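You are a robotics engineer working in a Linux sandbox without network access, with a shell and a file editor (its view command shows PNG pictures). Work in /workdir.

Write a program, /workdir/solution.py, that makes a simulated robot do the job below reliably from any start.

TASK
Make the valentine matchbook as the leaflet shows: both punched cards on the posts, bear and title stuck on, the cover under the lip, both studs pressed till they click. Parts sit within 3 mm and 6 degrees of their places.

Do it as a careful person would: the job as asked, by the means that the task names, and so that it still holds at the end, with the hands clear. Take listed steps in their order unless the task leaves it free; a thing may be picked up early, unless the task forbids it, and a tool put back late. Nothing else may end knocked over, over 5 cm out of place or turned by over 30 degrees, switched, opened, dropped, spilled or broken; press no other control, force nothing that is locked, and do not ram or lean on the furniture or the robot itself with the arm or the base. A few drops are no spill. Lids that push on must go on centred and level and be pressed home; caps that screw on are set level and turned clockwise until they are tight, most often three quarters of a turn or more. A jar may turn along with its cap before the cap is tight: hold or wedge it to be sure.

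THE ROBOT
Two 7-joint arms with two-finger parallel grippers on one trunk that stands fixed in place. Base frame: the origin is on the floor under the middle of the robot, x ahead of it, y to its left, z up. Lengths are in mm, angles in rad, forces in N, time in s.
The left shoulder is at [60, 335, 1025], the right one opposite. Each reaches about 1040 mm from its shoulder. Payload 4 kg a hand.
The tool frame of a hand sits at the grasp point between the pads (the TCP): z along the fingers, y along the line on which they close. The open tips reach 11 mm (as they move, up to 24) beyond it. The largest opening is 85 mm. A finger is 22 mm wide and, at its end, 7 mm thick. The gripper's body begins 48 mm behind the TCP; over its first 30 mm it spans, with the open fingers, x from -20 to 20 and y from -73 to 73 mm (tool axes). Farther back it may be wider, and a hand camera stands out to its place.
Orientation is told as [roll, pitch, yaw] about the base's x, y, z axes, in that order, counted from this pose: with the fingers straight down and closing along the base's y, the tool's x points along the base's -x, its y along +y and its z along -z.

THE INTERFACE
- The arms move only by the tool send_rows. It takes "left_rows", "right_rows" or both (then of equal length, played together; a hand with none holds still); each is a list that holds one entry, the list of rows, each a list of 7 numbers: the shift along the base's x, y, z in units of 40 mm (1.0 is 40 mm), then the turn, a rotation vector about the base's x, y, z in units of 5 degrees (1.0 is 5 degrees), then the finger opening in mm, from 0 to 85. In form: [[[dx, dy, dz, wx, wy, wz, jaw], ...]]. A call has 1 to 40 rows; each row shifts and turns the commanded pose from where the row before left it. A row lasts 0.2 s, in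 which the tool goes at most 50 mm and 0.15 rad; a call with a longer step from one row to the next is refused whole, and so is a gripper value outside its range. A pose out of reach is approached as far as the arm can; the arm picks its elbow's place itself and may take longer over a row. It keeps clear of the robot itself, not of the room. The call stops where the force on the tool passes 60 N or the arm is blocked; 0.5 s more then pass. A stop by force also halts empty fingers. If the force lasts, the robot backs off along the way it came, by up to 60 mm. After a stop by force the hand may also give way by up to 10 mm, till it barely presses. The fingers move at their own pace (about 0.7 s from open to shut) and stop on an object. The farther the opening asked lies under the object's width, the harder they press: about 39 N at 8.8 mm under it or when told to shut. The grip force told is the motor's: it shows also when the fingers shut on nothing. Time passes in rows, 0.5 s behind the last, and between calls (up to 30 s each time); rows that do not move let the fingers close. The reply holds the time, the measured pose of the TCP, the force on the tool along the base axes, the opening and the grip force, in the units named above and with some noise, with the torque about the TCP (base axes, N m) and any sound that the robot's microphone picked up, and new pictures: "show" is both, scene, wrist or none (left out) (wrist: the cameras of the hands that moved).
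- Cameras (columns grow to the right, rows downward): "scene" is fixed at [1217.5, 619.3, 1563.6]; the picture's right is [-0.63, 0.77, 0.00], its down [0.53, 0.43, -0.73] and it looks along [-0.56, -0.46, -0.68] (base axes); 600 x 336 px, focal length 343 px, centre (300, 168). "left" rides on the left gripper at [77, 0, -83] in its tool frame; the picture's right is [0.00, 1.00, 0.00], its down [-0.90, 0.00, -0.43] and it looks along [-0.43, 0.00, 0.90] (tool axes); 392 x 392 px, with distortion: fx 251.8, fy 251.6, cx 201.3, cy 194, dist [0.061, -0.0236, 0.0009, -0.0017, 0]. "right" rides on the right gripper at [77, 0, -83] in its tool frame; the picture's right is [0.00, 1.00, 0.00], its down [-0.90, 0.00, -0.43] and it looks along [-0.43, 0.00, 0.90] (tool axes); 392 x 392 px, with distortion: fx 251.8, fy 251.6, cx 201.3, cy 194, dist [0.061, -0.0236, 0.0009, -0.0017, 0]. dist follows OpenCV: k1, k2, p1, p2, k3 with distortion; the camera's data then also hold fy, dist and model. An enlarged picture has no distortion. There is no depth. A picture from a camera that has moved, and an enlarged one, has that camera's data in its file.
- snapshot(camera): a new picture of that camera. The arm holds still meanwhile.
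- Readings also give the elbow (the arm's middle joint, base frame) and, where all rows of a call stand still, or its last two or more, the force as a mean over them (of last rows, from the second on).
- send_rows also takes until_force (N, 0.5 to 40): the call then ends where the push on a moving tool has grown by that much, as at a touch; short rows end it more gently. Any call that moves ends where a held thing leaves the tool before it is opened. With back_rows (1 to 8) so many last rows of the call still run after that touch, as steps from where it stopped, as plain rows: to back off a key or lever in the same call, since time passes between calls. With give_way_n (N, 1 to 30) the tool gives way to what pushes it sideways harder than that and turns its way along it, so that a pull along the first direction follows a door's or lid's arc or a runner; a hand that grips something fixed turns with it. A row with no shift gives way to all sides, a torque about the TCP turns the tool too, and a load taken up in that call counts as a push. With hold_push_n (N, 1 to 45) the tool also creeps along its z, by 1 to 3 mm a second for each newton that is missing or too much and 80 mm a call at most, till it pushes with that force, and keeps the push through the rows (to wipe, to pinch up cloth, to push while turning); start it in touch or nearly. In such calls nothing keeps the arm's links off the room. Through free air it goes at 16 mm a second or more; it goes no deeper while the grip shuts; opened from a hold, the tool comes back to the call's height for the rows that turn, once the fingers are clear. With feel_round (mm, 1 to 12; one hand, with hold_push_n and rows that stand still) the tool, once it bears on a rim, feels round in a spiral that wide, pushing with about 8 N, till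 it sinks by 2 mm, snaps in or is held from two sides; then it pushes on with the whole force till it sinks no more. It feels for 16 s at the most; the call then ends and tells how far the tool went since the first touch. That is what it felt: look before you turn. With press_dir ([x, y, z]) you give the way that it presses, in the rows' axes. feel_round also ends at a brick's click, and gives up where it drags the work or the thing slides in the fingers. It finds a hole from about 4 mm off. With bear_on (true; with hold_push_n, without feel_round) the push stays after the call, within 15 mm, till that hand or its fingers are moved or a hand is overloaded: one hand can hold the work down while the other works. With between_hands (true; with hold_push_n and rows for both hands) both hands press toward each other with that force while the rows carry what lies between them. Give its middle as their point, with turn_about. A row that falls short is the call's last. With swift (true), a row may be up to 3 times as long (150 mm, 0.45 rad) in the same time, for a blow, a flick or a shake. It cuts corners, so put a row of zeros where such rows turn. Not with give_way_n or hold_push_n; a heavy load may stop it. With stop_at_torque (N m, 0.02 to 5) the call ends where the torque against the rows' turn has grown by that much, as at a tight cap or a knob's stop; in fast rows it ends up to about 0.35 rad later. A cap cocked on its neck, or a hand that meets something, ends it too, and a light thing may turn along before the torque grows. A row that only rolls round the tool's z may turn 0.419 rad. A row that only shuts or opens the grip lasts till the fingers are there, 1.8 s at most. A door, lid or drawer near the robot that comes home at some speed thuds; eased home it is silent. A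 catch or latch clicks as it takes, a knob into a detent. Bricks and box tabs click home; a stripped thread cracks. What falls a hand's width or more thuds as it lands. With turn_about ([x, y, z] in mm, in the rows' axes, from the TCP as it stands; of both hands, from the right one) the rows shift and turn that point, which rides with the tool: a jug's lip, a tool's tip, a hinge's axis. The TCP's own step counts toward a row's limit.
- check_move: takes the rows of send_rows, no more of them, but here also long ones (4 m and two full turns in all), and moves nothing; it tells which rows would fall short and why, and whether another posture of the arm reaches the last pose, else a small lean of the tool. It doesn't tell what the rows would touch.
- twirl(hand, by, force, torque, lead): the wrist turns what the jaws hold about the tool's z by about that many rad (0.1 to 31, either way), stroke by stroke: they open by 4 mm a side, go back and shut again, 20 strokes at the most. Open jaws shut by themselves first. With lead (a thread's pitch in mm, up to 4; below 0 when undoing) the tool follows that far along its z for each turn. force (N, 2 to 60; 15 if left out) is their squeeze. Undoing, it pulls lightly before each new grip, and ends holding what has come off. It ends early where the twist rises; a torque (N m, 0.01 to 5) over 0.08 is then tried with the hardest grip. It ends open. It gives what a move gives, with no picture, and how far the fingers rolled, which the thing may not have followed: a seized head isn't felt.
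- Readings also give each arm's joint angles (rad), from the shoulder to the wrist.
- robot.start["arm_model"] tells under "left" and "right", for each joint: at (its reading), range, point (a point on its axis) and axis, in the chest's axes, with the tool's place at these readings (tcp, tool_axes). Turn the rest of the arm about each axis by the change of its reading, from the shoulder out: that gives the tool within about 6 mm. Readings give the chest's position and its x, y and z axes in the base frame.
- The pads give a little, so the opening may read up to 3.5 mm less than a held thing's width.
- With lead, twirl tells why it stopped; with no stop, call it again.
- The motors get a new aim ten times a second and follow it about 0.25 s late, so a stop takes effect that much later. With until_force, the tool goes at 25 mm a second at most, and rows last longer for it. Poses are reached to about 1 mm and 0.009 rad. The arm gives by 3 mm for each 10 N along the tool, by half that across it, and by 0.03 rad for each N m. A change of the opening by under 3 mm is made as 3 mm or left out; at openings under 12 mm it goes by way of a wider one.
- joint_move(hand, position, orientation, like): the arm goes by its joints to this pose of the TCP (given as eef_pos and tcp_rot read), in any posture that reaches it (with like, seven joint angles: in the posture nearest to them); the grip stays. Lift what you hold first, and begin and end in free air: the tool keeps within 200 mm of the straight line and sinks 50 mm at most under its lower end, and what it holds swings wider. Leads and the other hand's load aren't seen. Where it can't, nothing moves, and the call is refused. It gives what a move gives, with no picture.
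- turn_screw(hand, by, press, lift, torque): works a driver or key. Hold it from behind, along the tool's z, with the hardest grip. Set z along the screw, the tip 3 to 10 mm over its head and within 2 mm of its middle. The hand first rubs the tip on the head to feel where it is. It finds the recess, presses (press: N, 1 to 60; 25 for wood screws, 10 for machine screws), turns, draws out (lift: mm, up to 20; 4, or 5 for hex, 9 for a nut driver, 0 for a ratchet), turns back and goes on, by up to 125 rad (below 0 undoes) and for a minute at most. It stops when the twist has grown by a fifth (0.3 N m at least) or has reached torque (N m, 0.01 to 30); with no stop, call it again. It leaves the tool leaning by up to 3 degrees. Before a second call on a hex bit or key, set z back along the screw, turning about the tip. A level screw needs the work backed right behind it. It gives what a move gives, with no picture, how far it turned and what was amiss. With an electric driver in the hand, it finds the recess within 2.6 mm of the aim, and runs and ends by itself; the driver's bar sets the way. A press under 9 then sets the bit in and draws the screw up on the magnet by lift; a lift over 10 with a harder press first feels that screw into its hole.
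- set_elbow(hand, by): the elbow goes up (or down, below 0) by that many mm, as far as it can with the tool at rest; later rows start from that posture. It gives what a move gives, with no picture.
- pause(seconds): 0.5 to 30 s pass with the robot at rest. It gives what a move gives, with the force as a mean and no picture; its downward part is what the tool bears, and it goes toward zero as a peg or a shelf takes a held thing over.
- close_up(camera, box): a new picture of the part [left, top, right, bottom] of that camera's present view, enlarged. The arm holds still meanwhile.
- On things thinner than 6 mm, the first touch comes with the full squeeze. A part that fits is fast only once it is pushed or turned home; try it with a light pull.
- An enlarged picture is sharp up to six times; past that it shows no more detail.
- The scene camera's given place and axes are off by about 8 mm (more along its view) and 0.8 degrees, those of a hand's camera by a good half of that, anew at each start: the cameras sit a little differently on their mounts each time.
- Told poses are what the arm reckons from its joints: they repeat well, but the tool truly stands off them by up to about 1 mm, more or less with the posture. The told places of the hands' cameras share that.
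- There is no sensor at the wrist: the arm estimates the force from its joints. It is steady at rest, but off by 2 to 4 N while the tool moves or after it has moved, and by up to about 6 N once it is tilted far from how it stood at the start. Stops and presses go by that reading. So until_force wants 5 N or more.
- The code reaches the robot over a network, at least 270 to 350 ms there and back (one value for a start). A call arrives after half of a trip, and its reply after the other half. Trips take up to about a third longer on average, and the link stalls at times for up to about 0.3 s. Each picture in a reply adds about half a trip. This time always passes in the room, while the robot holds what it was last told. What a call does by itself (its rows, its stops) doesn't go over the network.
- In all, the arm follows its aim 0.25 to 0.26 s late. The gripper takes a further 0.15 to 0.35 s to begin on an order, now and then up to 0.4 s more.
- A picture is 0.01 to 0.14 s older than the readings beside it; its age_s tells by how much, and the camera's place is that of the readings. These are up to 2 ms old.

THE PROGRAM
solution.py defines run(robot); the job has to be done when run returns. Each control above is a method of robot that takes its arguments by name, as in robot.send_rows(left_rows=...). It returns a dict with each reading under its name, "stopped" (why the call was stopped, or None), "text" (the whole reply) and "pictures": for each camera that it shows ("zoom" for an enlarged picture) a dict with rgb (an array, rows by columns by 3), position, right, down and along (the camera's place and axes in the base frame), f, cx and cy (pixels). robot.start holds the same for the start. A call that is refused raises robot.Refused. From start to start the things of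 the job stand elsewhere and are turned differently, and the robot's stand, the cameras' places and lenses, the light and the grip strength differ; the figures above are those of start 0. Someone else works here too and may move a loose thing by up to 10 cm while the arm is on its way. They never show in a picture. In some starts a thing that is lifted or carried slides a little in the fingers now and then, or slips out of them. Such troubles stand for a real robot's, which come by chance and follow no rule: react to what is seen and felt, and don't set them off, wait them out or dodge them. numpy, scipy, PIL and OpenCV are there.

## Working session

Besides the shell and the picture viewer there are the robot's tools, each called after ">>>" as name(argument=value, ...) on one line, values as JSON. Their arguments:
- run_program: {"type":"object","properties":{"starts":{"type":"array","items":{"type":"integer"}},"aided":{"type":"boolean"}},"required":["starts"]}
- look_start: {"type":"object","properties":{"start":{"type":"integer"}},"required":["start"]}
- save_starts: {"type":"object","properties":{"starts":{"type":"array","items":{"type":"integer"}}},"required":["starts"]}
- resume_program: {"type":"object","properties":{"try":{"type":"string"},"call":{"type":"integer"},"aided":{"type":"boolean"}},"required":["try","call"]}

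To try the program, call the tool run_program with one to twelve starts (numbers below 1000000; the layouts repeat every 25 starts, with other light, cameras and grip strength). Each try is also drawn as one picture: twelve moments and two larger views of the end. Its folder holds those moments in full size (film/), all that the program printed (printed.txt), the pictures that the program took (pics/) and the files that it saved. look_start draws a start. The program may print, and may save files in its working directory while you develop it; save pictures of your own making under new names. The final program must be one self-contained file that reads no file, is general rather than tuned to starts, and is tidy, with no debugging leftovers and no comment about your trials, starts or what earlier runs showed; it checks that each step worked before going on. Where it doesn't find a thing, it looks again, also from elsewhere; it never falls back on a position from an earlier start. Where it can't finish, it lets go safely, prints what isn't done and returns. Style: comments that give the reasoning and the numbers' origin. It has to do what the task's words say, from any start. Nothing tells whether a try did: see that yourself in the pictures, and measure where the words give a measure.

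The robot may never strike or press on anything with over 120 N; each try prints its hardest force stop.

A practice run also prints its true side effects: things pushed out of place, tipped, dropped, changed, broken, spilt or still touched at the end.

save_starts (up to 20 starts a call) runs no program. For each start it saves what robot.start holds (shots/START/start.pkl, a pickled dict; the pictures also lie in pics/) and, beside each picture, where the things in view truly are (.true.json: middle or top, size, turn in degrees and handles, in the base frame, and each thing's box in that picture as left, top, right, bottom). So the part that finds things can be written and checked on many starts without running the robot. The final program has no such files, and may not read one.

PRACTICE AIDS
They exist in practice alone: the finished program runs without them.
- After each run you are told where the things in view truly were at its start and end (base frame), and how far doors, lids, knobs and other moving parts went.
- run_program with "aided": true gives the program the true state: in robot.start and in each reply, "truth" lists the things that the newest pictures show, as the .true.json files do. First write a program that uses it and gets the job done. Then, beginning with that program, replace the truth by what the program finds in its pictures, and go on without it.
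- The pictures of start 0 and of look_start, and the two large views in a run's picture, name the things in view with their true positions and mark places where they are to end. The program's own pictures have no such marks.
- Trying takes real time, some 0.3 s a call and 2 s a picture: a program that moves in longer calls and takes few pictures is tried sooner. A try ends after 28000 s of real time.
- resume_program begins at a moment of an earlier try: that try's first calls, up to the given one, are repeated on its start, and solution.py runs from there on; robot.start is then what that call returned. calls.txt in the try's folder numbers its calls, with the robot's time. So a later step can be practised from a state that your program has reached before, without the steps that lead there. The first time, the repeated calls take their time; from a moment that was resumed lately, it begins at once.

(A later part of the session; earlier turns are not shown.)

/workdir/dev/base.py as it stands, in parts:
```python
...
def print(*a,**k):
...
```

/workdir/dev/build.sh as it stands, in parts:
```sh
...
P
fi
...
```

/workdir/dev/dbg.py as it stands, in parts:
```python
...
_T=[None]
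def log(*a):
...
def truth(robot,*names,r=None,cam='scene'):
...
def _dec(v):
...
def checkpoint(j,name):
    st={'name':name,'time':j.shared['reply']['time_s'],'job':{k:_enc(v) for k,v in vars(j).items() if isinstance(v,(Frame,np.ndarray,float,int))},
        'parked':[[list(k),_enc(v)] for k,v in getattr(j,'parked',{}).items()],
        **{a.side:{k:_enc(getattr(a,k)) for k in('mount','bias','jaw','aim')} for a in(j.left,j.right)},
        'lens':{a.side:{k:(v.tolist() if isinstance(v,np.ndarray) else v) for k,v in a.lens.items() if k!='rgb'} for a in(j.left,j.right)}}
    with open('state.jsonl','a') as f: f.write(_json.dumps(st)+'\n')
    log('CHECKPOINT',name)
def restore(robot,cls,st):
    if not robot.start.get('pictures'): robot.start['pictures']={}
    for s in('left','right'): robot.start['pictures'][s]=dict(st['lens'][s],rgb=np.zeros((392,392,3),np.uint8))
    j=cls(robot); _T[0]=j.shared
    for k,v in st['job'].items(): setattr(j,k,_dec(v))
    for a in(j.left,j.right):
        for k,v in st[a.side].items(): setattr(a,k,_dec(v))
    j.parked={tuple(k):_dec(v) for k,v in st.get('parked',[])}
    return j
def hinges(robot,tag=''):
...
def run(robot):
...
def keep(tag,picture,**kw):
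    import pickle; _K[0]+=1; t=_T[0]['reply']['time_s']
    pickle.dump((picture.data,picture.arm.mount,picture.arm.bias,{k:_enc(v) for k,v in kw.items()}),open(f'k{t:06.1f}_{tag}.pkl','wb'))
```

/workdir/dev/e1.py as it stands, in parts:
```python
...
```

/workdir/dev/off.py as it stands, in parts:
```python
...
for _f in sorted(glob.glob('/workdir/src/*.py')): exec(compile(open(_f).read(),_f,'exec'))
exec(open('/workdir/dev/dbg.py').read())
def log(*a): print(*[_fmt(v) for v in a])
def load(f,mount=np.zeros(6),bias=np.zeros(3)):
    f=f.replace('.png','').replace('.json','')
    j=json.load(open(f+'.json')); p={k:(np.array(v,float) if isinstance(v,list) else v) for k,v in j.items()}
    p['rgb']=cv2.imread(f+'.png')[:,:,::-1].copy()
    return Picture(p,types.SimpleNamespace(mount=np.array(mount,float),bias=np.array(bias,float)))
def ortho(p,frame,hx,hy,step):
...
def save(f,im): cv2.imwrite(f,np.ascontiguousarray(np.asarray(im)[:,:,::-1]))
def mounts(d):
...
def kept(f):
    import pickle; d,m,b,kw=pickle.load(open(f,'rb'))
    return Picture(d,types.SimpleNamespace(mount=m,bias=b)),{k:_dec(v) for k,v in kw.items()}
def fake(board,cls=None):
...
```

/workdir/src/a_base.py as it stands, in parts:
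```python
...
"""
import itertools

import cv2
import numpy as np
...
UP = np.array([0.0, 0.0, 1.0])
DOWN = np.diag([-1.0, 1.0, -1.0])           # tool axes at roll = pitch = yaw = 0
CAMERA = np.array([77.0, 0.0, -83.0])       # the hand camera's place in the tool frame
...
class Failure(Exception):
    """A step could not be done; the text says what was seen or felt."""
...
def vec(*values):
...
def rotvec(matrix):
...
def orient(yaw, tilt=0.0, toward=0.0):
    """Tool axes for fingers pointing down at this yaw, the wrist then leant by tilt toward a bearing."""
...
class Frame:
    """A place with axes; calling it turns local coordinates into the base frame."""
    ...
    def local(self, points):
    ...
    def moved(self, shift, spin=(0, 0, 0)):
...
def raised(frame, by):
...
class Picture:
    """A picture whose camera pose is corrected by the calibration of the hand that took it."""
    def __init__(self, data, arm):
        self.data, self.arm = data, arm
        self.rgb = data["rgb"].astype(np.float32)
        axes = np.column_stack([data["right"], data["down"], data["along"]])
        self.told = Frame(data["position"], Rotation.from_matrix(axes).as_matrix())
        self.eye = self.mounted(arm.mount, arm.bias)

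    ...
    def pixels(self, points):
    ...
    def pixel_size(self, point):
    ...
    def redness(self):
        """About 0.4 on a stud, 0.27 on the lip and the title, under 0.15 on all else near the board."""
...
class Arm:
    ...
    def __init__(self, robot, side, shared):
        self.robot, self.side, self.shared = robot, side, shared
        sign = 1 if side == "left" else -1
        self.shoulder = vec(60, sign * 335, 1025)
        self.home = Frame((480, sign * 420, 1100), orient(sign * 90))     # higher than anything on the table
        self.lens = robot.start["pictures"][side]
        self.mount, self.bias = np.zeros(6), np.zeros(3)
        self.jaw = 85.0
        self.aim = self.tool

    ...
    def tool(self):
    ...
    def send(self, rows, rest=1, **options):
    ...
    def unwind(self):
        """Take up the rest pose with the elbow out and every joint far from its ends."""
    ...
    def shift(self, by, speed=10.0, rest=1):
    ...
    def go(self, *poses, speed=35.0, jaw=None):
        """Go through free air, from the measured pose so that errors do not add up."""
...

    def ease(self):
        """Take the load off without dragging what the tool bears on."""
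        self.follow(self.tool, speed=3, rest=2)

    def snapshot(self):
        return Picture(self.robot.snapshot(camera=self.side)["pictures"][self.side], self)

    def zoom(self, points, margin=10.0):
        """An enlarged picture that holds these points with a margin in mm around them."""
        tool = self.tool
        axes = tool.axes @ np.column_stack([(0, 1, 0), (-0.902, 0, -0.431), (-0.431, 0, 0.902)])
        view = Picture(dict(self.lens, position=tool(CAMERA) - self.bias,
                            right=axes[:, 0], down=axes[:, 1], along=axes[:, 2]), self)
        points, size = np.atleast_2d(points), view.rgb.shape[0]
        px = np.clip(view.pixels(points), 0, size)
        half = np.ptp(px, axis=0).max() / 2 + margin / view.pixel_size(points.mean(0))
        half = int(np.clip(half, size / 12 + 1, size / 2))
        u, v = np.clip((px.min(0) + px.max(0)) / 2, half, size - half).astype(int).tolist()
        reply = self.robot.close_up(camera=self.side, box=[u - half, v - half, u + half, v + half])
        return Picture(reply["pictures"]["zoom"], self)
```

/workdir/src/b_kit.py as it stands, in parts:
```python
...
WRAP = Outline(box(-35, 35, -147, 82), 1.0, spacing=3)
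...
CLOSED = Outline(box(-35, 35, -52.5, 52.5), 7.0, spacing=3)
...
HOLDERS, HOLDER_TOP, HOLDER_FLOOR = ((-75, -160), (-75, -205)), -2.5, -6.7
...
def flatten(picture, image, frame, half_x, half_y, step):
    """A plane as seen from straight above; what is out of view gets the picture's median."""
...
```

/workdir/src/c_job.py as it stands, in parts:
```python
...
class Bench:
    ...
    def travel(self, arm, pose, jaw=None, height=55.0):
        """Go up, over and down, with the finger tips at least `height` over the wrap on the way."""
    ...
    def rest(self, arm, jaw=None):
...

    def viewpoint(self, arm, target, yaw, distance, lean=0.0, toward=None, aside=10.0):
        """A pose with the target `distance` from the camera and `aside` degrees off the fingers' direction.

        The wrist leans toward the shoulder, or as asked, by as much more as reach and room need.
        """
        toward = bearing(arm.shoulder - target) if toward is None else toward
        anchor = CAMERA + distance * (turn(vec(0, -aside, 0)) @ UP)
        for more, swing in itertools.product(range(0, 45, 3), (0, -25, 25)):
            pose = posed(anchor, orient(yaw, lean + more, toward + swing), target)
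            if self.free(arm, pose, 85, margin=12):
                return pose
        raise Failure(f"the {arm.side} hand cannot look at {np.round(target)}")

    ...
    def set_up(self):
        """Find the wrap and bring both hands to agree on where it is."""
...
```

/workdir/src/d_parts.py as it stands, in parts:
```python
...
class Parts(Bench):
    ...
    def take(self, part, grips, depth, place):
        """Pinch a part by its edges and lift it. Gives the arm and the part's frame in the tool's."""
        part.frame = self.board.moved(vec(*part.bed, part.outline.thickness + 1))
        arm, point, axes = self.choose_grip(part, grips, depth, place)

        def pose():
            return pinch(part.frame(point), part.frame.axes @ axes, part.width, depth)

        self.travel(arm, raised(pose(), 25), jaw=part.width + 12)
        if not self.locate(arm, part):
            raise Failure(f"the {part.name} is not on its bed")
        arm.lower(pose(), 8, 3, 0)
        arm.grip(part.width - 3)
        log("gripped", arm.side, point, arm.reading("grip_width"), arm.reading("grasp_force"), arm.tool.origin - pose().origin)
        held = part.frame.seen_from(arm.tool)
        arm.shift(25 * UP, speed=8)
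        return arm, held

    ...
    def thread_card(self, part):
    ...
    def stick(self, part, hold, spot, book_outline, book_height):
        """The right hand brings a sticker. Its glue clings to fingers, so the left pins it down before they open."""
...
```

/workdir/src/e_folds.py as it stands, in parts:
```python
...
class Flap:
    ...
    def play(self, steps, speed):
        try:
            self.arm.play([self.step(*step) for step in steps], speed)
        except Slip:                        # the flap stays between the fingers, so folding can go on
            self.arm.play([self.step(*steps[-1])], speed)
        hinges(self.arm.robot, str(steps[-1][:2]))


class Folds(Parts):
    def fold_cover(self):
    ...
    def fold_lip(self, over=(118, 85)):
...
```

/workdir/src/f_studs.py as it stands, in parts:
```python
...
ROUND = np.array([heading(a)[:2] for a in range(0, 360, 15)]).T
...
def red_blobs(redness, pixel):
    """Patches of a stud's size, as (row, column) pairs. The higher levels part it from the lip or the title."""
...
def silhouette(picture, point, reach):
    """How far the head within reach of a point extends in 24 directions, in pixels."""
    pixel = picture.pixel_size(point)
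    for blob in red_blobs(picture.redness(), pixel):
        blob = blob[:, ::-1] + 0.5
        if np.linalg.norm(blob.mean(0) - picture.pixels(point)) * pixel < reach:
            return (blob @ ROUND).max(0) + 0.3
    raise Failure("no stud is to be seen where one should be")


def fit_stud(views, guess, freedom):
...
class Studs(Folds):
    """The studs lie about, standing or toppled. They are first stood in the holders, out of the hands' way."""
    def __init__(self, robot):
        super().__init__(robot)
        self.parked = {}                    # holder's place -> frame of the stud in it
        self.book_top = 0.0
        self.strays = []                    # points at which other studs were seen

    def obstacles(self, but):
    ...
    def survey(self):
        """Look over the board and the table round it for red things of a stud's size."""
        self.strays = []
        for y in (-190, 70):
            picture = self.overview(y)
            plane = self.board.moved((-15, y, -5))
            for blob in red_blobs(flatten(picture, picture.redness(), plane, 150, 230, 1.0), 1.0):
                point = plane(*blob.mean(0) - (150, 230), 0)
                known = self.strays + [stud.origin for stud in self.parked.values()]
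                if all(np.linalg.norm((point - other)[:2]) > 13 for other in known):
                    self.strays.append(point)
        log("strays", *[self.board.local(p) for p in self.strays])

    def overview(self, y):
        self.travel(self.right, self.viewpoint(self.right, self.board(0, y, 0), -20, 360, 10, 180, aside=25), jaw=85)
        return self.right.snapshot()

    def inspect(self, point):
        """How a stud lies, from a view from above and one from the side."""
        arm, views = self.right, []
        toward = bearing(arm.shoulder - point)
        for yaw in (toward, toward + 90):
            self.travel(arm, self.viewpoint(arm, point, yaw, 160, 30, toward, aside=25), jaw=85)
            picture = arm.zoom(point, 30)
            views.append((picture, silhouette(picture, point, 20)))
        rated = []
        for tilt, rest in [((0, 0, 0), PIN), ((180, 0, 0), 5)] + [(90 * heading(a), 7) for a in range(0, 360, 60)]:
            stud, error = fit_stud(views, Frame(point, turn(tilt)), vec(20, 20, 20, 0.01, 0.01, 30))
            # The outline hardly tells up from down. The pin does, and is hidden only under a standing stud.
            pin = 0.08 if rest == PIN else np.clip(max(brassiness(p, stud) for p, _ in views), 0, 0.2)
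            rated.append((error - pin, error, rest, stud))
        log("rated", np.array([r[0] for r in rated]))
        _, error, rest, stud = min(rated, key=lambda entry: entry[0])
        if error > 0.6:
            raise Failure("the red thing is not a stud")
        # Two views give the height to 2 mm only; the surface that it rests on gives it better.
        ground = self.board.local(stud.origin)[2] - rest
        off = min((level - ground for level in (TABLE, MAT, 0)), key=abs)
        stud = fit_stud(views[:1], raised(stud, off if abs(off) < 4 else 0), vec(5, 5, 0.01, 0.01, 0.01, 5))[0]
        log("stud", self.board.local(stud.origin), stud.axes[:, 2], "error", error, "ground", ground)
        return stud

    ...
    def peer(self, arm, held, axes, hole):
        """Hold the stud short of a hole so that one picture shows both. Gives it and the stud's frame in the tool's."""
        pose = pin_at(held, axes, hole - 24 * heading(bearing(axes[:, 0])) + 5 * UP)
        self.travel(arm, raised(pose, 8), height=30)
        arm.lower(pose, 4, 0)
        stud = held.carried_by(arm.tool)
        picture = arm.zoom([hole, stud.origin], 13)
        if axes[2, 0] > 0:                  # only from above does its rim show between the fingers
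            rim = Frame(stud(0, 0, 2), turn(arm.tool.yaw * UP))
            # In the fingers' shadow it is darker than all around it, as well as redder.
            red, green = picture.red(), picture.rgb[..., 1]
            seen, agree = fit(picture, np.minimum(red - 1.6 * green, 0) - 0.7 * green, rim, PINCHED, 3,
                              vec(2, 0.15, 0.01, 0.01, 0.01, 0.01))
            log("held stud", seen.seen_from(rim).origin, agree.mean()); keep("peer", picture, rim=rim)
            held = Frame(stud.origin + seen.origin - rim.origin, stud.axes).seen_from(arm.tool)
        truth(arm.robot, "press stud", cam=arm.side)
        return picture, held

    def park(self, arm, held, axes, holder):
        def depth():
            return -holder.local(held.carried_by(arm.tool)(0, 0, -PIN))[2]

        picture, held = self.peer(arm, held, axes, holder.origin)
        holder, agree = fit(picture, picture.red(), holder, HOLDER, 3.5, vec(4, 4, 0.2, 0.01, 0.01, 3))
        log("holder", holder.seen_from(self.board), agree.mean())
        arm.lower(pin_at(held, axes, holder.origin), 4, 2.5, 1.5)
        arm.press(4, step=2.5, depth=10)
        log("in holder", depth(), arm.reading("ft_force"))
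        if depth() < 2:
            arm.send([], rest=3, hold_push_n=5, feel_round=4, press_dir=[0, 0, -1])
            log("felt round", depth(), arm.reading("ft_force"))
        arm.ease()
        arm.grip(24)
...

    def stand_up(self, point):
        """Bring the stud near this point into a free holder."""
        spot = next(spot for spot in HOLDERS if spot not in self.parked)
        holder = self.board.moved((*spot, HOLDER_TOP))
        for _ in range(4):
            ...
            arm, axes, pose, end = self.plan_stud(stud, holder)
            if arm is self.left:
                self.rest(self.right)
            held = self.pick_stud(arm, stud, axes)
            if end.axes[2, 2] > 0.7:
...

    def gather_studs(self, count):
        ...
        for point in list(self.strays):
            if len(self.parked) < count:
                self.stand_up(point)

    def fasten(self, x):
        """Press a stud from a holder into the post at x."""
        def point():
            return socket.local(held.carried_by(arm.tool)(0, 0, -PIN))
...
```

```bash
cd /workdir && cat > /tmp/t.py <<'E'
exec(open('dev/off.py').read())
import pickle
for s in (0,1,8,17,5):
    st=pickle.load(open(f'shots/{s}/start.pkl','rb'))
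    for side in('left','right'):
        T=Frame(st[side+'_eef_pos'],Rotation.from_euler('xyz',st[side+'_tcp_rot']).as_matrix()@DOWN)
        p=st['pictures'][side]
        print(s,side,T.local(p['position']).round(2),(T.axes.T@np.array(p['along'])).round(3),(T.axes.T@np.array(p['right'])).round(3))
E
python3 /tmp/t.py; ls runs/035_start17; cut -c1-220 runs/035_start17/log.txt | tail -40
```

```text
0 left [ 78.   0. -83.] [-0.431  0.     0.902] [-0.002  1.    -0.001]
0 right [ 75.8   0.2 -82.4] [-0.431  0.001  0.902] [-0.001  1.    -0.002]
1 left [ 76.93  -1.35 -83.45] [-0.428 -0.001  0.904] [0.    1.    0.001]
1 right [ 76.9    1.46 -82.5 ] [-0.43  -0.002  0.903] [-0.001  1.     0.002]
8 left [ 77.73  -0.57 -83.15] [-0.43   0.001  0.903] [-0.     1.    -0.001]
8 right [ 76.    0.6 -82.3] [-0.431 -0.     0.902] [-0.001  1.    -0.   ]
17 left [ 77.8    0.26 -83.1 ] [-0.43   0.     0.903] [-0.  1. -0.]
17 right [ 75.7   0.1 -82.5] [-0.429 -0.     0.903] [-0.  1.  0.]
5 left [ 76.2    1.35 -83.3 ] [-0.431  0.001  0.902] [ 0.001  1.    -0.   ]
5 right [ 77.33  -1.25 -82.65] [-0.431  0.     0.902] [0.001 1.    0.   ]
calls.txt
film
film.png
k0132.6_peer.pkl
log.txt
pics
printed.txt
solution.py
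state.jsonl
4.7 unwound left [-39.0, 20.0, -39.0, 76.0, 13.0, 88.0, 91.0] [166.0, 423.9, 1420.8]
10.3 unwound right [-39.0, 20.0, -39.0, 77.0, 12.0, 87.0, 91.0] [164.8, -424.0, 1420.9]
13.5 wrap coarse <[636.57, -32.61, 769.0] y0.08 t0.0> 0.94 1.00
16.2 view right -10 <[637.61, -33.47, 770.0] y0.06 t0.2> 1.00
24.8 view right -270 <[644.06, -32.83, 769.71] y0.08 t0.3> 1.00
28.9 view right -180 <[641.57, -27.05, 770.72] y0.07 t0.6> 1.00
33.4 view right -90 <[637.57, -29.24, 770.39] y0.09 t0.2> 0.75
33.4 mount [3.28, -0.04, 2.45, -0.29, 0.01, 0.09] <[640.71, -30.39, 768.27] y-0.01 t0.0> rms 0.16
45.5 felt <[640.71, -30.39, 768.27] y-0.01 t0.0> 768.33 [-2.6, -0.9, 6.3]
46.9 mount [3.28, -0.02, 2.39, -0.3, 0.01, 0.1] <[640.71, -30.4, 768.33] y-0.01 t0.0> rms 0.16
51.3 rest right [-51.0, 28.0, -65.0, 76.0, 25.0, 91.0, 79.0]
56.1 view left 10 <[634.13, -31.23, 765.96] y0.02 t0.1> 1.00
64.7 view left 270 <[636.89, -25.36, 765.09] y0.05 t0.3> 0.87
68.8 view left 180 <[642.55, -27.65, 767.72] y0.14 t0.2> 1.00
73.5 view left 90 <[639.15, -33.52, 766.16] y0.06 t0.1> 0.57
73.5 mount [0.56, 4.75, -0.55, 0.01, 0.19, -0.01] <[637.8, -29.02, 768.13] y0.13 t0.0> rms 0.12
88.5 felt <[637.8, -29.02, 768.13] y0.13 t0.0> 767.67 [-0.3, -0.8, 9.1]
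89.9 mount [0.57, 4.63, -0.1, 0.02, 0.19, -0.01] <[637.88, -29.05, 767.67] y0.13 t0.0> rms 0.12
95.7 rest left [-55.0, 32.0, -75.0, 77.0, 31.0, 94.0, 74.0]
95.7 CHECKPOINT setup
102.0 strays [-119.42, -142.6, -5.0] [-51.84, -160.26, -5.0]
112.3 rated [0.23, 0.31, 0.56, 0.57, 0.57, 0.56, 0.56, 0.55]
112.3 stud [-118.98, -142.83, -8.0] [-0.0, -0.0, 1.0] error 0.31 ground -19.63
112.3 plan right [25.45, -25.46, -135.01] [31.17, -18.0, -120.01] [-75.0, -160.0, 5.5]
118.5 see stud [0.42, 0.22, -0.0] [-0.0, 0.0, -0.0] 0.26
125.8 stud gripped 13.40 [-0.14, 0.18, 0.59]
132.6 held stud [-0.14, -0.45, -0.0] 0.53
132.6    TRUE red press stud:[554, -212, 780] y-158.0 t1 | red press stud:[585, -190, 765] y88.0 t90
132.6 holder <[-74.82, -159.63, -2.58] y-0.02 t0.0> 1.00
145.2 in holder 5.00 [-0.6, 0.6, 6.8]
150.9    TRUE red press stud:[564, -189, 770] y-158.0 t0 | red press stud:[585, -190, 765] y88.0 t90
150.9 see stud [-0.26, 0.82, -0.0] [-0.0, 0.0, 0.0] 0.27
159.6 rated [4.26, 4.38, 4.26, 4.37, 4.37, 4.84, 4.15, 4.29]
159.6 CRASH Traceback (most recent call last): | File "solution.py", line 1197, in run | try: job(robot) | File "solution.py", line 1206, in job | j.gather_studs(2); truth(robot,'press stud',cam='right'); j.rest(j.right)
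```

```bash
cd /workdir && cat > dev/e2.py <<'E'
def job(robot):
    j=Studs(robot); _T[0]=j.shared
    for arm in (j.left,j.right):
        arm.go(raised(arm.tool, arm.home.origin[2] - arm.tool.origin[2])); arm.unwind()
    for arm,sg in ((j.right,-1),(j.left,1)):
        for pos,yaw,lean,to in (((500,0,1000),0,0,0),((500,0,1000),90,0,0),((500,0,1000),180,0,0),((620,0,900),90,40,90),((620,200,900),90,20,90),((600,-100,900),180,30,180)):
            arm.go(Frame((pos[0],sg*pos[1],pos[2]),orient(sg*yaw,lean,sg*to)))
            r=robot.snapshot(camera=arm.side); p=r['pictures'][arm.side]
            d=np.array(p['position'])-arm.tool(CAMERA)
            ax=np.column_stack([p['right'],p['down'],p['along']])
            nom=arm.tool.axes @ np.column_stack([(0, 1, 0), (-0.902, 0, -0.431), (-0.431, 0, 0.902)])
            log(arm.side,pos,yaw,lean,'base',d,'tool',arm.tool.axes.T@d,'rot',rotvec(ax@nom.T),'snap-eef',np.array(r.get(arm.side+'_eef_pos',[0,0,0]))-arm.tool.origin, 'aim',arm.tool.origin-arm.aim.origin)
        arm.go(arm.home)
E
dev/build.sh dev/e2.py
```

```text
(no output)
```

>>> run_program(starts=[1])

```text
start 1: the program ran to its end; ended at 77 s after 30 calls; force stops 0; side effects: none; picture: runs/036_start1/film.png
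truly, at the start (base frame, mm): blue punched card middle [675.0, 155.0, 771.0], turned 178.0 degrees; pink punched card middle [675.0, -275.0, 771.0], turned -178.0 degrees; padded bear sticker middle [580.0, 138.0, 771.0], turned 180.0 degrees; padded title sticker middle [580.0, -295.0, 771.0], turned 180.0 degrees; red press stud middle [588.0, 52.0, 766.0], turned -38.0 degrees; red press stud middle [722.0, -56.0, 766.0], turned 81.0 degrees; matchbook leaflet middle [633.0, 479.0, 883.0], turned -95.0 degrees; matchbook wrap front cover middle [640.0, -133.0, 768.0], turned to -0.0 degrees (shut 90.0, open 0.0); matchbook wrap spine middle [640.0, -86.0, 768.0], turned to -0.0 degrees (shut 90.0, open 0.0); cream library card middle [832.0, 415.0, 750.0], turned -93.0 degrees; pink library card middle [835.0, 335.0, 750.0], turned -86.0 degrees; matchbook wrap middle [640.0, -30.0, 768.0], turned 180.0 degrees; grey project board middle [635.0, -60.0, 760.0], turned -90.0 degrees; blue library card middle [835.0, 495.0, 750.0], turned -88.0 degrees; matchbook wrap foot fold middle [640.0, 26.0, 768.0], turned to 0.0 degrees (shut 90.0, open 0.0); matchbook wrap lip middle [640.0, 41.0, 768.0], turned to 0.0 degrees (shut 90.0, open 0.0)
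truly, at the end (base frame, mm): blue punched card middle [675.0, 155.0, 771.0], turned 178.0 degrees; pink punched card middle [675.0, -275.0, 771.0], turned -178.0 degrees; padded bear sticker middle [580.0, 138.0, 771.0], turned 180.0 degrees; padded title sticker middle [580.0, -295.0, 771.0], turned 180.0 degrees; red press stud middle [588.0, 52.0, 766.0], turned -38.0 degrees; red press stud middle [722.0, -56.0, 766.0], turned 81.0 degrees; matchbook leaflet middle [634.0, 483.0, 883.0], turned -95.0 degrees
truly, parts that move: matchbook wrap front cover turns from 90 (shut) to 0 (open) degrees: -0 at the start, -0 to -0 on the way, -0 at the end; matchbook wrap spine turns from 90 (shut) to 0 (open) degrees: -0 at the start, -0 to -0 on the way, -0 at the end; matchbook wrap foot fold turns from 90 (shut) to 0 (open) degrees: 0 at the start, 0 to 0 on the way, 0 at the end; matchbook wrap lip turns from 90 (shut) to 0 (open) degrees: 0 at the start, 0 to 0 on the way, 0 at the end
```

```bash
cd /workdir && cat $(ls -d runs/* | tail -1)/log.txt | cut -c1-220
```

```text
15.1 unwound left [-38.0, 20.0, -39.0, 76.0, 13.0, 88.0, 90.0] [167.0, 423.9, 1421.0]
20.1 unwound right [-39.0, 20.0, -39.0, 77.0, 12.0, 87.0, 91.0] [165.9, -424.0, 1421.0]
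23.7 right (500, 0, 1000) 0 0 base [0.13, 0.8, -0.49] tool [-0.13, 0.8, 0.49] rot [-0.05, 0.19, -0.14] snap-eef [-499.1, -0.5, -999.9] aim [-0.9, 0.5, -0.1]
27.9 right (500, 0, 1000) 90 0 base [-0.21, 1.15, -0.67] tool [1.15, -0.22, 0.67] rot [-0.07, -0.0, -0.02] snap-eef [-501.0, -0.4, -999.6] aim [1.0, 0.4, -0.4]
31.9 right (500, 0, 1000) 180 0 base [0.0, 1.56, -0.4] tool [0.01, -1.56, 0.4] rot [-0.08, 0.05, 0.01] snap-eef [-499.3, 0.0, -999.8] aim [-0.7, 0.0, -0.2]
36.3 right (620, 0, 900) 90 40 base [0.26, 1.39, -1.09] tool [0.36, 0.26, 1.73] rot [0.02, 0.11, -0.09] snap-eef [-620.1, 0.5, -901.0] aim [0.1, -0.5, 1.0]
39.1 right (620, 200, 900) 90 20 base [-0.58, 2.24, -0.66] tool [1.87, -0.58, 1.39] rot [-0.05, 0.04, -0.04] snap-eef [-620.4, 200.2, -899.5] aim [0.4, -0.2, -0.5]
43.4 right (600, -100, 900) 180 30 base [0.12, 0.99, -0.59] tool [-0.19, -0.99, 0.57] rot [-0.09, 0.05, 0.02] snap-eef [-599.5, -101.1, -899.1] aim [-0.5, 1.1, -0.9]
52.1 left (500, 0, 1000) 0 0 base [0.1, -1.23, 0.1] tool [-0.1, -1.23, -0.1] rot [0.01, 0.22, -0.1] snap-eef [-499.3, 0.2, -999.9] aim [-0.7, -0.2, -0.1]
56.3 left (500, 0, 1000) 90 0 base [-0.22, -0.99, 0.69] tool [0.98, 0.22, -0.69] rot [-0.12, 0.06, -0.14] snap-eef [-500.6, 0.0, -999.5] aim [0.6, 0.0, -0.5]
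60.3 left (500, 0, 1000) 180 0 base [-0.28, -1.66, 0.22] tool [-0.29, 1.66, -0.22] rot [-0.06, 0.05, -0.12] snap-eef [-500.0, -0.1, -1000.1] aim [0.0, 0.1, 0.1]
64.7 left (620, 0, 900) 90 40 base [-0.0, -1.28, 0.01] tool [0.99, -0.0, 0.81] rot [-0.13, 0.11, 0.06] snap-eef [-620.5, -0.5, -900.3] aim [0.5, 0.5, 0.3]
67.5 left (620, 200, 900) 90 20 base [0.05, -1.73, 0.39] tool [1.76, -0.05, 0.23] rot [-0.05, 0.07, -0.04] snap-eef [-619.6, -200.1, -899.6] aim [-0.4, 0.1, -0.4]
71.8 left (600, -100, 900) 180 30 base [-0.4, -1.58, -0.14] tool [-0.42, 1.58, -0.09] rot [-0.08, -0.01, -0.12] snap-eef [-600.4, 101.4, -900.1] aim [0.4, -1.4, 0.1]
```

```bash
cd /workdir && cat > dev/e2.py <<'E'
def job(robot):
    j=Studs(robot); _T[0]=j.shared
    for arm in (j.left,j.right):
        arm.go(raised(arm.tool, arm.home.origin[2] - arm.tool.origin[2])); arm.unwind()
    for arm,sg in ((j.right,-1),):
        for pos,yaw,lean,to in (((500,0,1000),0,0,0),((500,0,1000),90,0,0),((620,0,900),90,40,90),((620,200,900),90,20,90),((600,-100,900),180,30,180)):
            arm.go(Frame((pos[0],sg*pos[1],pos[2]),orient(sg*yaw,lean,sg*to)))
            for k in range(3):
                t0=arm.tool
                r=robot.snapshot(camera=arm.side); p=r['pictures'][arm.side]
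                d=np.array(p['position'])-arm.tool(CAMERA)
                ax=np.column_stack([p['right'],p['down'],p['along']])
                nom=arm.tool.axes @ np.column_stack([(0, 1, 0), (-0.902, 0, -0.431), (-0.431, 0, 0.902)])
                log(arm.side,pos,yaw,lean,'base',d,'rot',rotvec(ax@nom.T), 'aim',arm.tool.origin-arm.aim.origin,rotvec(arm.tool.axes@arm.aim.axes.T))
                j.shared['reply']=robot.pause(seconds=1)
        log(list(r.keys()),list(p.keys()),j.shared['reply']['text'][:600])
        arm.go(arm.home)
E
dev/build.sh dev/e2.py
```

```text
(no output)
```

>>> run_program(starts=[1])

```text
start 1: the program ran to its end; ended at 76 s after 40 calls; force stops 0; side effects: none; picture: runs/037_start1/film.png
truly, at the start (base frame, mm): blue punched card middle [675.0, 155.0, 771.0], turned 178.0 degrees; pink punched card middle [675.0, -275.0, 771.0], turned -178.0 degrees; padded bear sticker middle [580.0, 138.0, 771.0], turned 180.0 degrees; padded title sticker middle [580.0, -295.0, 771.0], turned 180.0 degrees; red press stud middle [588.0, 52.0, 766.0], turned -38.0 degrees; red press stud middle [722.0, -56.0, 766.0], turned 81.0 degrees; matchbook leaflet middle [633.0, 479.0, 883.0], turned -95.0 degrees; matchbook wrap front cover middle [640.0, -133.0, 768.0], turned to -0.0 degrees (shut 90.0, open 0.0); matchbook wrap spine middle [640.0, -86.0, 768.0], turned to -0.0 degrees (shut 90.0, open 0.0); cream library card middle [832.0, 415.0, 750.0], turned -93.0 degrees; pink library card middle [835.0, 335.0, 750.0], turned -86.0 degrees; matchbook wrap middle [640.0, -30.0, 768.0], turned 180.0 degrees; grey project board middle [635.0, -60.0, 760.0], turned -90.0 degrees; blue library card middle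 [835.0, 495.0, 750.0], turned -88.0 degrees; matchbook wrap foot fold middle [640.0, 26.0, 768.0], turned to 0.0 degrees (shut 90.0, open 0.0); matchbook wrap lip middle [640.0, 41.0, 768.0], turned to 0.0 degrees (shut 90.0, open 0.0)
truly, at the end (base frame, mm): blue punched card middle [675.0, 155.0, 771.0], turned 178.0 degrees; pink punched card middle [675.0, -275.0, 771.0], turned -178.0 degrees; padded bear sticker middle [580.0, 138.0, 771.0], turned 180.0 degrees; padded title sticker middle [580.0, -295.0, 771.0], turned 180.0 degrees; matchbook leaflet middle [633.0, 479.0, 883.0], turned -95.0 degrees
truly, parts that move: matchbook wrap front cover turns from 90 (shut) to 0 (open) degrees: -0 at the start, -0 to -0 on the way, -0 at the end; matchbook wrap spine turns from 90 (shut) to 0 (open) degrees: -0 at the start, -0 to -0 on the way, -0 at the end; matchbook wrap foot fold turns from 90 (shut) to 0 (open) degrees: 0 at the start, 0 to 0 on the way, 0 at the end; matchbook wrap lip turns from 90 (shut) to 0 (open) degrees: 0 at the start, 0 to 0 on the way, 0 at the end
```

```bash
cd /workdir && cat $(ls -d runs/* | tail -1)/log.txt | cut -c1-420
```

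```text
15.1 unwound left [-38.0, 20.0, -39.0, 77.0, 12.0, 88.0, 91.0] [166.0, 422.9, 1421.0]
20.0 unwound right [-38.0, 20.0, -39.0, 77.0, 12.0, 87.0, 91.0] [165.9, -423.0, 1421.0]
23.9 right (500, 0, 1000) 0 0 base [0.13, 0.9, -0.49] rot [-0.05, 0.19, -0.13] aim [-0.8, 2.0, 0.1] [0.0, -0.23, 0.0]
26.3 right (500, 0, 1000) 0 0 base [0.23, 1.05, -0.59] rot [-0.05, 0.19, -0.01] aim [-0.9, 1.7, 0.2] [-0.0, -0.23, -0.11]
28.7 right (500, 0, 1000) 0 0 base [0.23, 1.05, -0.59] rot [-0.05, 0.19, -0.01] aim [-0.9, 1.7, 0.2] [-0.0, -0.23, -0.11]
34.5 right (500, 0, 1000) 90 0 base [-0.24, 1.13, -0.75] rot [-0.01, 0.06, -0.04] aim [0.7, 0.4, 0.0] [-0.12, 0.23, 0.22]
37.0 right (500, 0, 1000) 90 0 base [-0.34, 1.23, -0.65] rot [-0.01, 0.07, -0.03] aim [0.8, 0.3, -0.2] [-0.12, 0.23, 0.22]
39.4 right (500, 0, 1000) 90 0 base [-0.34, 1.23, -0.65] rot [-0.01, 0.07, -0.03] aim [0.8, 0.3, -0.2] [-0.12, 0.23, 0.22]
44.0 right (620, 0, 900) 90 40 base [-0.31, 1.3, -0.5] rot [-0.01, 0.1, -0.03] aim [0.7, -0.4, 0.6] [0.22, -0.18, -0.56]
46.5 right (620, 0, 900) 90 40 base [-0.31, 1.4, -0.4] rot [-0.02, 0.1, -0.02] aim [0.6, -0.4, 0.5] [0.22, -0.18, -0.56]
48.9 right (620, 0, 900) 90 40 base [-0.31, 1.4, -0.5] rot [-0.02, 0.09, -0.02] aim [0.6, -0.4, 0.6] [0.22, -0.18, -0.56]
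53.5 right (620, 200, 900) 90 20 base [-0.19, 1.51, -0.59] rot [-0.04, 0.06, -0.03] aim [-0.4, -0.4, -0.5] [-0.17, 0.49, -0.01]
55.9 right (620, 200, 900) 90 20 base [-0.09, 1.21, -0.59] rot [-0.02, 0.06, -0.04] aim [-0.4, -0.1, -0.5] [-0.17, 0.49, -0.01]
58.4 right (620, 200, 900) 90 20 base [-0.09, 1.31, -0.59] rot [-0.02, 0.06, -0.04] aim [-0.4, -0.2, -0.5] [-0.17, 0.49, -0.01]
64.4 right (600, -100, 900) 180 30 base [0.27, 0.65, -0.91] rot [-0.14, -0.0, -0.01] aim [-0.7, 1.0, -0.4] [-0.35, -0.08, 0.18]
66.8 right (600, -100, 900) 180 30 base [-0.02, 1.14, -0.81] rot [-0.02, -0.01, -0.05] aim [-0.3, 0.3, -0.3] [-0.45, -0.08, 0.23]
69.3 right (600, -100, 900) 180 30 base [-0.02, 1.14, -0.71] rot [-0.02, -0.01, -0.05] aim [-0.3, 0.3, -0.3] [-0.45, -0.08, 0.23]
71.7 ['stopped', 'text', 'taken', 'pictures'] ['position', 'right', 'down', 'along', 'f', 'cx', 'cy', 'fy', 'dist', 'model', 'age_s', 'rgb'] time_s: 71.7
left_eef_pos: [480.2, 420.0, 1099.8]
left_tcp_rot: [0.002, 0.003, 1.572]
left_ft_force: [0.1, -2.8, 0.1]
left_mean force: [-0.02, -2.72, 0.11]
left_moment: [0.46, 0.16, -0.09]
left_grip_width: 85.2
left_grasp_force: 0.0
left_joint angles: [-0.67, 0.351, -0.677, 1.335, 0.215, 1.531, 1.583]
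left_elbow: [166.0, 422.9, 1421.0]
right_eef_pos: [599.7, 100.3, 899.7]
right_tcp_rot: [0.009, 0.525, -3.133]
right_ft_force: [-0.4, -1.3, -0.2]
right_mean force: [-0.36, -1.29, -0.2]
right_moment: [0.05, -0.25, 0.07]
right_grip_width: 85.2
right_grasp_force: 0.0
right_joint angles: [0.955, 0.803
```

```bash
cd /workdir && python3 - <<'E'
import re
def sub(f,a,b,n=1):
    s=open(f).read(); assert s.count(a)>=1,(f,a); open(f,'w').write(s.replace(a,b) if n==0 else s.replace(a,b,n))
f='src/a_base.py'
sub(f,'''        self.told = Frame(data["position"], Rotation.from_matrix(axes).as_matrix())''',
 '''        self.told = Frame(data["position"] - arm.skew, Rotation.from_matrix(axes).as_matrix())''')
sub(f,'''        self.mount, self.bias = np.zeros(6), np.zeros(3)
''','''        self.mount, self.bias, self.skew, self.skews = np.zeros(6), np.zeros(3), np.zeros(3), []
''')
sub(f,'''    def snapshot(self):
        return Picture(self.robot.snapshot(camera=self.side)["pictures"][self.side], self)
''','''    def picture(self, data):
        """The told places of camera and tool disagree by a steady millimetre or so; the tool's is taken as right."""
        self.skews.append(data["position"] + self.bias - self.tool(CAMERA))
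        self.skew = np.median(self.skews, axis=0)
        return Picture(data, self)

    def snapshot(self):
        return self.picture(self.robot.snapshot(camera=self.side)["pictures"][self.side])
''')
sub(f,'position=tool(CAMERA) - self.bias,','position=tool(CAMERA) - self.bias + self.skew,')
sub(f,'''        return Picture(reply["pictures"]["zoom"], self)''','''        return self.picture(reply["pictures"]["zoom"])''')
sub(f,'''    def ease(self):''','''    def feel_round(self):
        """Feel for a hole within 4 mm. Such a call always ends with a stop."""
        with suppress(Failure):
            self.send([], rest=3, hold_push_n=5, feel_round=4, press_dir=[0, 0, -1])

    def ease(self):''')
sub(f,'import itertools\n','import itertools\nfrom contextlib import suppress\n')
f='src/f_studs.py'
sub(f,'''    pixel = picture.pixel_size(point)
    for blob in red_blobs(picture.redness(), pixel):
        blob = blob[:, ::-1] + 0.5
        if np.linalg.norm(blob.mean(0) - picture.pixels(point)) * pixel < reach:
            return (blob @ ROUND).max(0) + 0.3
    raise Failure("no stud is to be seen where one should be")
''','''    pixel = picture.pixel_size(point)
    blobs = [blob[:, ::-1] + 0.5 for blob in red_blobs(picture.redness(), pixel)]
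    distances = [np.linalg.norm(blob.mean(0) - picture.pixels(point)) * pixel for blob in blobs]
    if min(distances, default=reach) >= reach:
        raise Failure("no stud is to be seen where one should be")
    nearest = next(blob for blob, distance in zip(blobs, distances) if distance < min(distances) + 4)
    return (nearest @ ROUND).max(0) + 0.3
''')
sub(f,'''            arm.send([], rest=3, hold_push_n=5, feel_round=4, press_dir=[0, 0, -1])
''','''            arm.feel_round()
''')
sub(f,'vec(4, 4, 0.2, 0.01, 0.01, 3)','vec(4, 4, 1.5, 0.01, 0.01, 3)')
sub(f,'vec(2, 0.15, 0.01, 0.01, 0.01, 0.01)','vec(2, 0.4, 0.01, 0.01, 0.01, 0.01)')
sub(f,'''        spot = next(spot for spot in HOLDERS if spot not in self.parked)
''','''        others = [self.board.local(other)[:2] for other in self.strays if np.linalg.norm(other - point) > 13]
        spot = max((spot for spot in HOLDERS if spot not in self.parked),
                   key=lambda spot: min([60] + [np.linalg.norm(other - spot) for other in others]))
''')
sub(f,'''            if len(self.parked) < count:
                self.stand_up(point)
''','''            if len(self.parked) < count:
                try:
                    self.stand_up(point)
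                except Failure as failure:
                    log("stand_up failed", failure)
''')
f='dev/off.py'
sub(f,"bias=np.array(bias,float))","bias=np.array(bias,float),skew=np.array(skew,float))")
sub(f,"bias=np.zeros(3)):","bias=np.zeros(3),skew=np.zeros(3)):")
sub(f,"d,m,b,kw=pickle","d,m,b,sk,kw=pickle")
sub(f,"mount=m,bias=b)","mount=m,bias=b,skew=sk)")
f='dev/dbg.py'
sub(f,"picture.arm.bias,{k","picture.arm.bias,picture.arm.skew,{k")
sub(f,"('mount','bias','jaw','aim')","('mount','bias','skew','jaw','aim')")
sub(f,"        for k,v in st[a.side].items(): setattr(a,k,_dec(v))\n","        for k,v in st[a.side].items(): setattr(a,k,_dec(v))\n        a.skews=[a.skew]*5\n")
E
cat > /tmp/t.py <<'E'
exec(open('dev/off.py').read())
d='runs/035_start0'
print(open(d+'/calls.txt').read()[:0])
import subprocess
print(subprocess.run(f"grep -n snapshot {d}/calls.txt | head; ls {d}/pics | head -40; grep -E 'mount|strays' {d}/log.txt",shell=True,capture_output=True,text=True).stdout)
E
python3 /tmp/t.py
```

```text
6:6 13.6 s snapshot
41:41 98.4 s snapshot
43:43 101.5 s snapshot
76:76 168.3 s snapshot
000_left.json
000_left.png
000_right.json
000_right.png
000_scene.json
000_scene.png
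008_right.json
008_right.png
010_zoom.json
010_zoom.png
013_zoom.json
013_zoom.png
015_zoom.json
015_zoom.png
018_zoom.json
018_zoom.png
031_zoom.json
031_zoom.png
035_zoom.json
035_zoom.png
037_zoom.json
037_zoom.png
040_zoom.json
040_zoom.png
055_right.json
055_right.png
058_right.json
058_right.png
061_zoom.json
061_zoom.png
063_zoom.json
063_zoom.png
066_zoom.json
066_zoom.png
082_zoom.json
082_zoom.png
085_zoom.json
085_zoom.png
087_zoom.json
087_zoom.png
33.2 mount [-1.78, 1.22, -0.63, 0.09, 0.13, -0.17] <[641.13, -29.55, 768.8] y-0.09 t0.0> rms 0.15
46.6 mount [-1.78, 1.25, -0.74, 0.09, 0.13, -0.17] <[641.12, -29.57, 768.91] y-0.09 t0.0> rms 0.15
72.9 mount [4.27, 2.47, 9.33, 0.04, 0.12, -0.01] <[639.27, -30.18, 769.9] y-0.15 t0.0> rms 0.11
89.2 mount [4.28, 2.18, 10.35, 0.05, 0.12, -0.01] <[639.46, -30.24, 768.86] y-0.15 t0.0> rms 0.12
101.2 strays [-142.0, -296.31, -5.0] [99.98, -111.12, -5.0] [-58.03, 143.54, -5.0] [-56.69, 169.12, -5.0]
```

```bash
cd /workdir && cat > /tmp/t.py <<'E'
exec(open('dev/off.py').read())
d='runs/035_start0'; m=mounts(d)[1]
board=Frame((641.1,-29.6,768.9))
ims=[]
for f,y in(('055_right',-190),('058_right',70)):
    p=load(f'{d}/pics/{f}',m); ims.append(cv2.resize(p.rgb.astype(np.uint8),None,fx=2,fy=2,interpolation=cv2.INTER_CUBIC))
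    plane=board.moved((-15,y,-5)); fl=flatten(p,p.redness(),plane,150,230,1.0)
    for b in red_blobs(fl,1.0):
        v=fl[b[:,0],b[:,1]]; print(board.local(plane(*b.mean(0)-(150,230),0)).round(),len(b),np.percentile(v,[50,75,90]).round(2))
save('/tmp/a.png',np.hstack(ims))
E
python3 /tmp/t.py
```

```text
[-142. -296.   -5.] 160 [0.28 0.33 0.38]
[ 100. -111.   -5.] 265 [0.27 0.33 0.36]
[-142. -296.   -5.] 106 [0.32 0.35 0.39]
[ 100. -111.   -5.] 174 [0.32 0.35 0.37]
[-142. -296.   -5.] 61 [0.34 0.38 0.41]
[ 100. -111.   -5.] 91 [0.35 0.37 0.38]
[-58. 144.  -5.] 67 [0.2  0.21 0.23]
[-56. 169.  -5.] 211 [0.16 0.16 0.16]
[  99. -107.   -5.] 286 [0.26 0.32 0.35]
[  99. -107.   -5.] 184 [0.31 0.34 0.36]
[  98. -107.   -5.] 87 [0.34 0.35 0.36]
```

View /tmp/a.png

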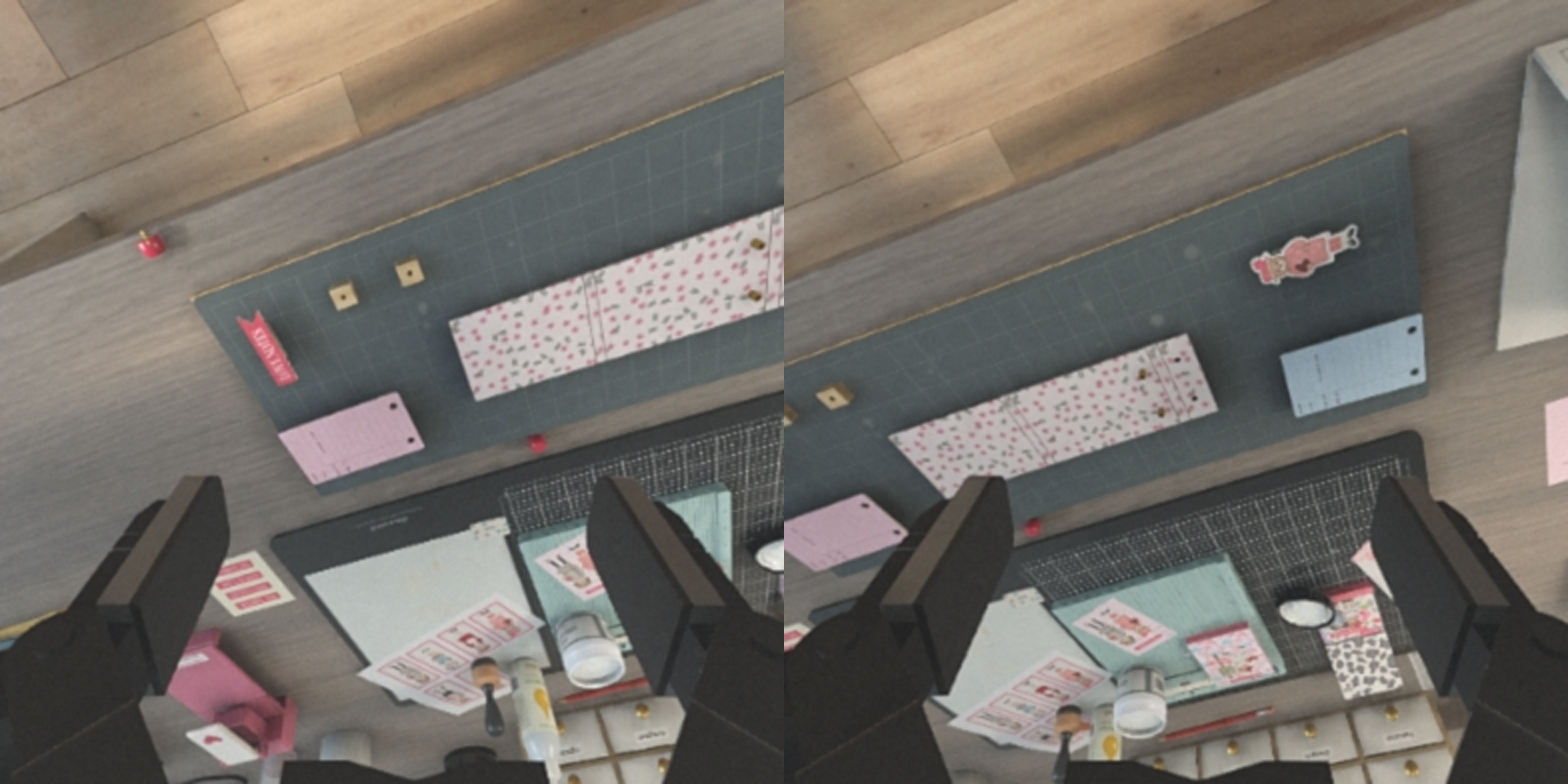

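```bash
cd /workdir && cat > dev/ed.py <<'E'
def sub(f,a,b,n=1):
    f=f if '/' in f else __import__('glob').glob(f'/workdir/src/{f}_*.py')[0]
    s=open(f).read(); assert s.count(a)>=1,(f,a); open(f,'w').write(s.replace(a,b) if n==0 else s.replace(a,b,n))
def between(f,a,b,new):
    "replace from the start of a up to (not including) b"
    f=f if '/' in f else __import__('glob').glob(f'/workdir/src/{f}_*.py')[0]
    s=open(f).read(); i=s.index(a); k=s.index(b,i+1) if b else len(s); open(f,'w').write(s[:i]+new+s[k:])
E
python3 - <<'E'
exec(open('/workdir/dev/ed.py').read())
between('f','        self.strays = []\n        for y in (-190, 70):','        log("strays"','''        found = []
        for y in (-190, 70):
            picture = self.overview(y)
            plane = self.board.moved((-15, y, -5))
            redness = flatten(picture, picture.redness(), plane, 150, 230, 1.0)
            found += [(np.percentile(redness[tuple(blob.T)], 75), plane(*blob.mean(0) - (150, 230), 0))
                      for blob in red_blobs(redness, 1.0)]
        self.strays = []
        for strength, point in sorted(found, key=lambda entry: -entry[0]):
            known = self.strays + [stud.origin for stud in self.parked.values()]
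            if strength > 0.24 and all(np.linalg.norm((point - other)[:2]) > 13 for other in known):
                self.strays.append(point)
''')
sub('c','''    def viewpoint(''','''    def make_way(self, arm):
        """Send the other hand to its rest, unless it is there."""
        other = self.left if arm is self.right else self.right
        if np.linalg.norm(other.tool.origin - other.home.origin) > 20:
            self.rest(other)

    def viewpoint(''')
sub('f','''            if arm is self.left:
                self.rest(self.right)
''','''            self.make_way(arm)
''')
sub('f','''            if arm is self.left:
                self.rest(arm)
''','')
sub('f','''        arm, views = self.right, []
''','''        arm, views = self.right, []
        self.make_way(arm)
''')
sub('f','''    def overview(self, y):
''','''    def overview(self, y):
        self.make_way(self.right)
''')
sub('d','''        self.travel(arm, raised(pose(), 25), jaw=part.width + 12)
''','''        self.make_way(arm)
        self.travel(arm, raised(pose(), 25), jaw=part.width + 12)
''')
E
cat > dev/e1.py <<'E'
def job(robot):
    j=Studs(robot); _T[0]=j.shared; blue,pink,bear,title=j.parts
    j.set_up(); log('bias',j.left.bias,j.left.skew,j.right.skew); checkpoint(j,'setup')
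    j.gather_studs(2); truth(robot,'press stud',cam='right'); checkpoint(j,'parked')
    j.thread_card(blue); checkpoint(j,'blue')
    j.thread_card(pink)
    checkpoint(j,'pink')
    j.stick(bear,-8,17,WRAP,0); truth(robot,'punched','bear',cam='right')
    checkpoint(j,'bear')
    j.fold_cover(); checkpoint(j,'cover')
    j.fold_lip(); j.right.ease(); j.right.shift(15*UP,speed=4); checkpoint(j,'lip')
    j.fasten(18); hinges(robot,'stud 1'); j.left.ease(); j.left.shift(20*UP,speed=4); j.left.shift(j.book.axes@vec(-20,40,20)); hinges(robot,'left off'); checkpoint(j,'stud1')
    j.fasten(-18); hinges(robot,'stud 2'); checkpoint(j,'stud2')
    j.stick(title,0,3,CLOSED,7); truth(robot,'title','press stud',cam='right')
    hinges(robot,'title'); j.rest(j.left); j.rest(j.right); hinges(robot,'end')
E
sed -i 's/^        hinges(self.arm.robot, str(steps\[-1\]\[:2\]))$/        if VERBOSE: hinges(self.arm.robot, str(steps[-1][:2]))/' src/e_folds.py; echo "VERBOSE=False" >> dev/dbg.py; dev/build.sh
```

```text
(no output)
```

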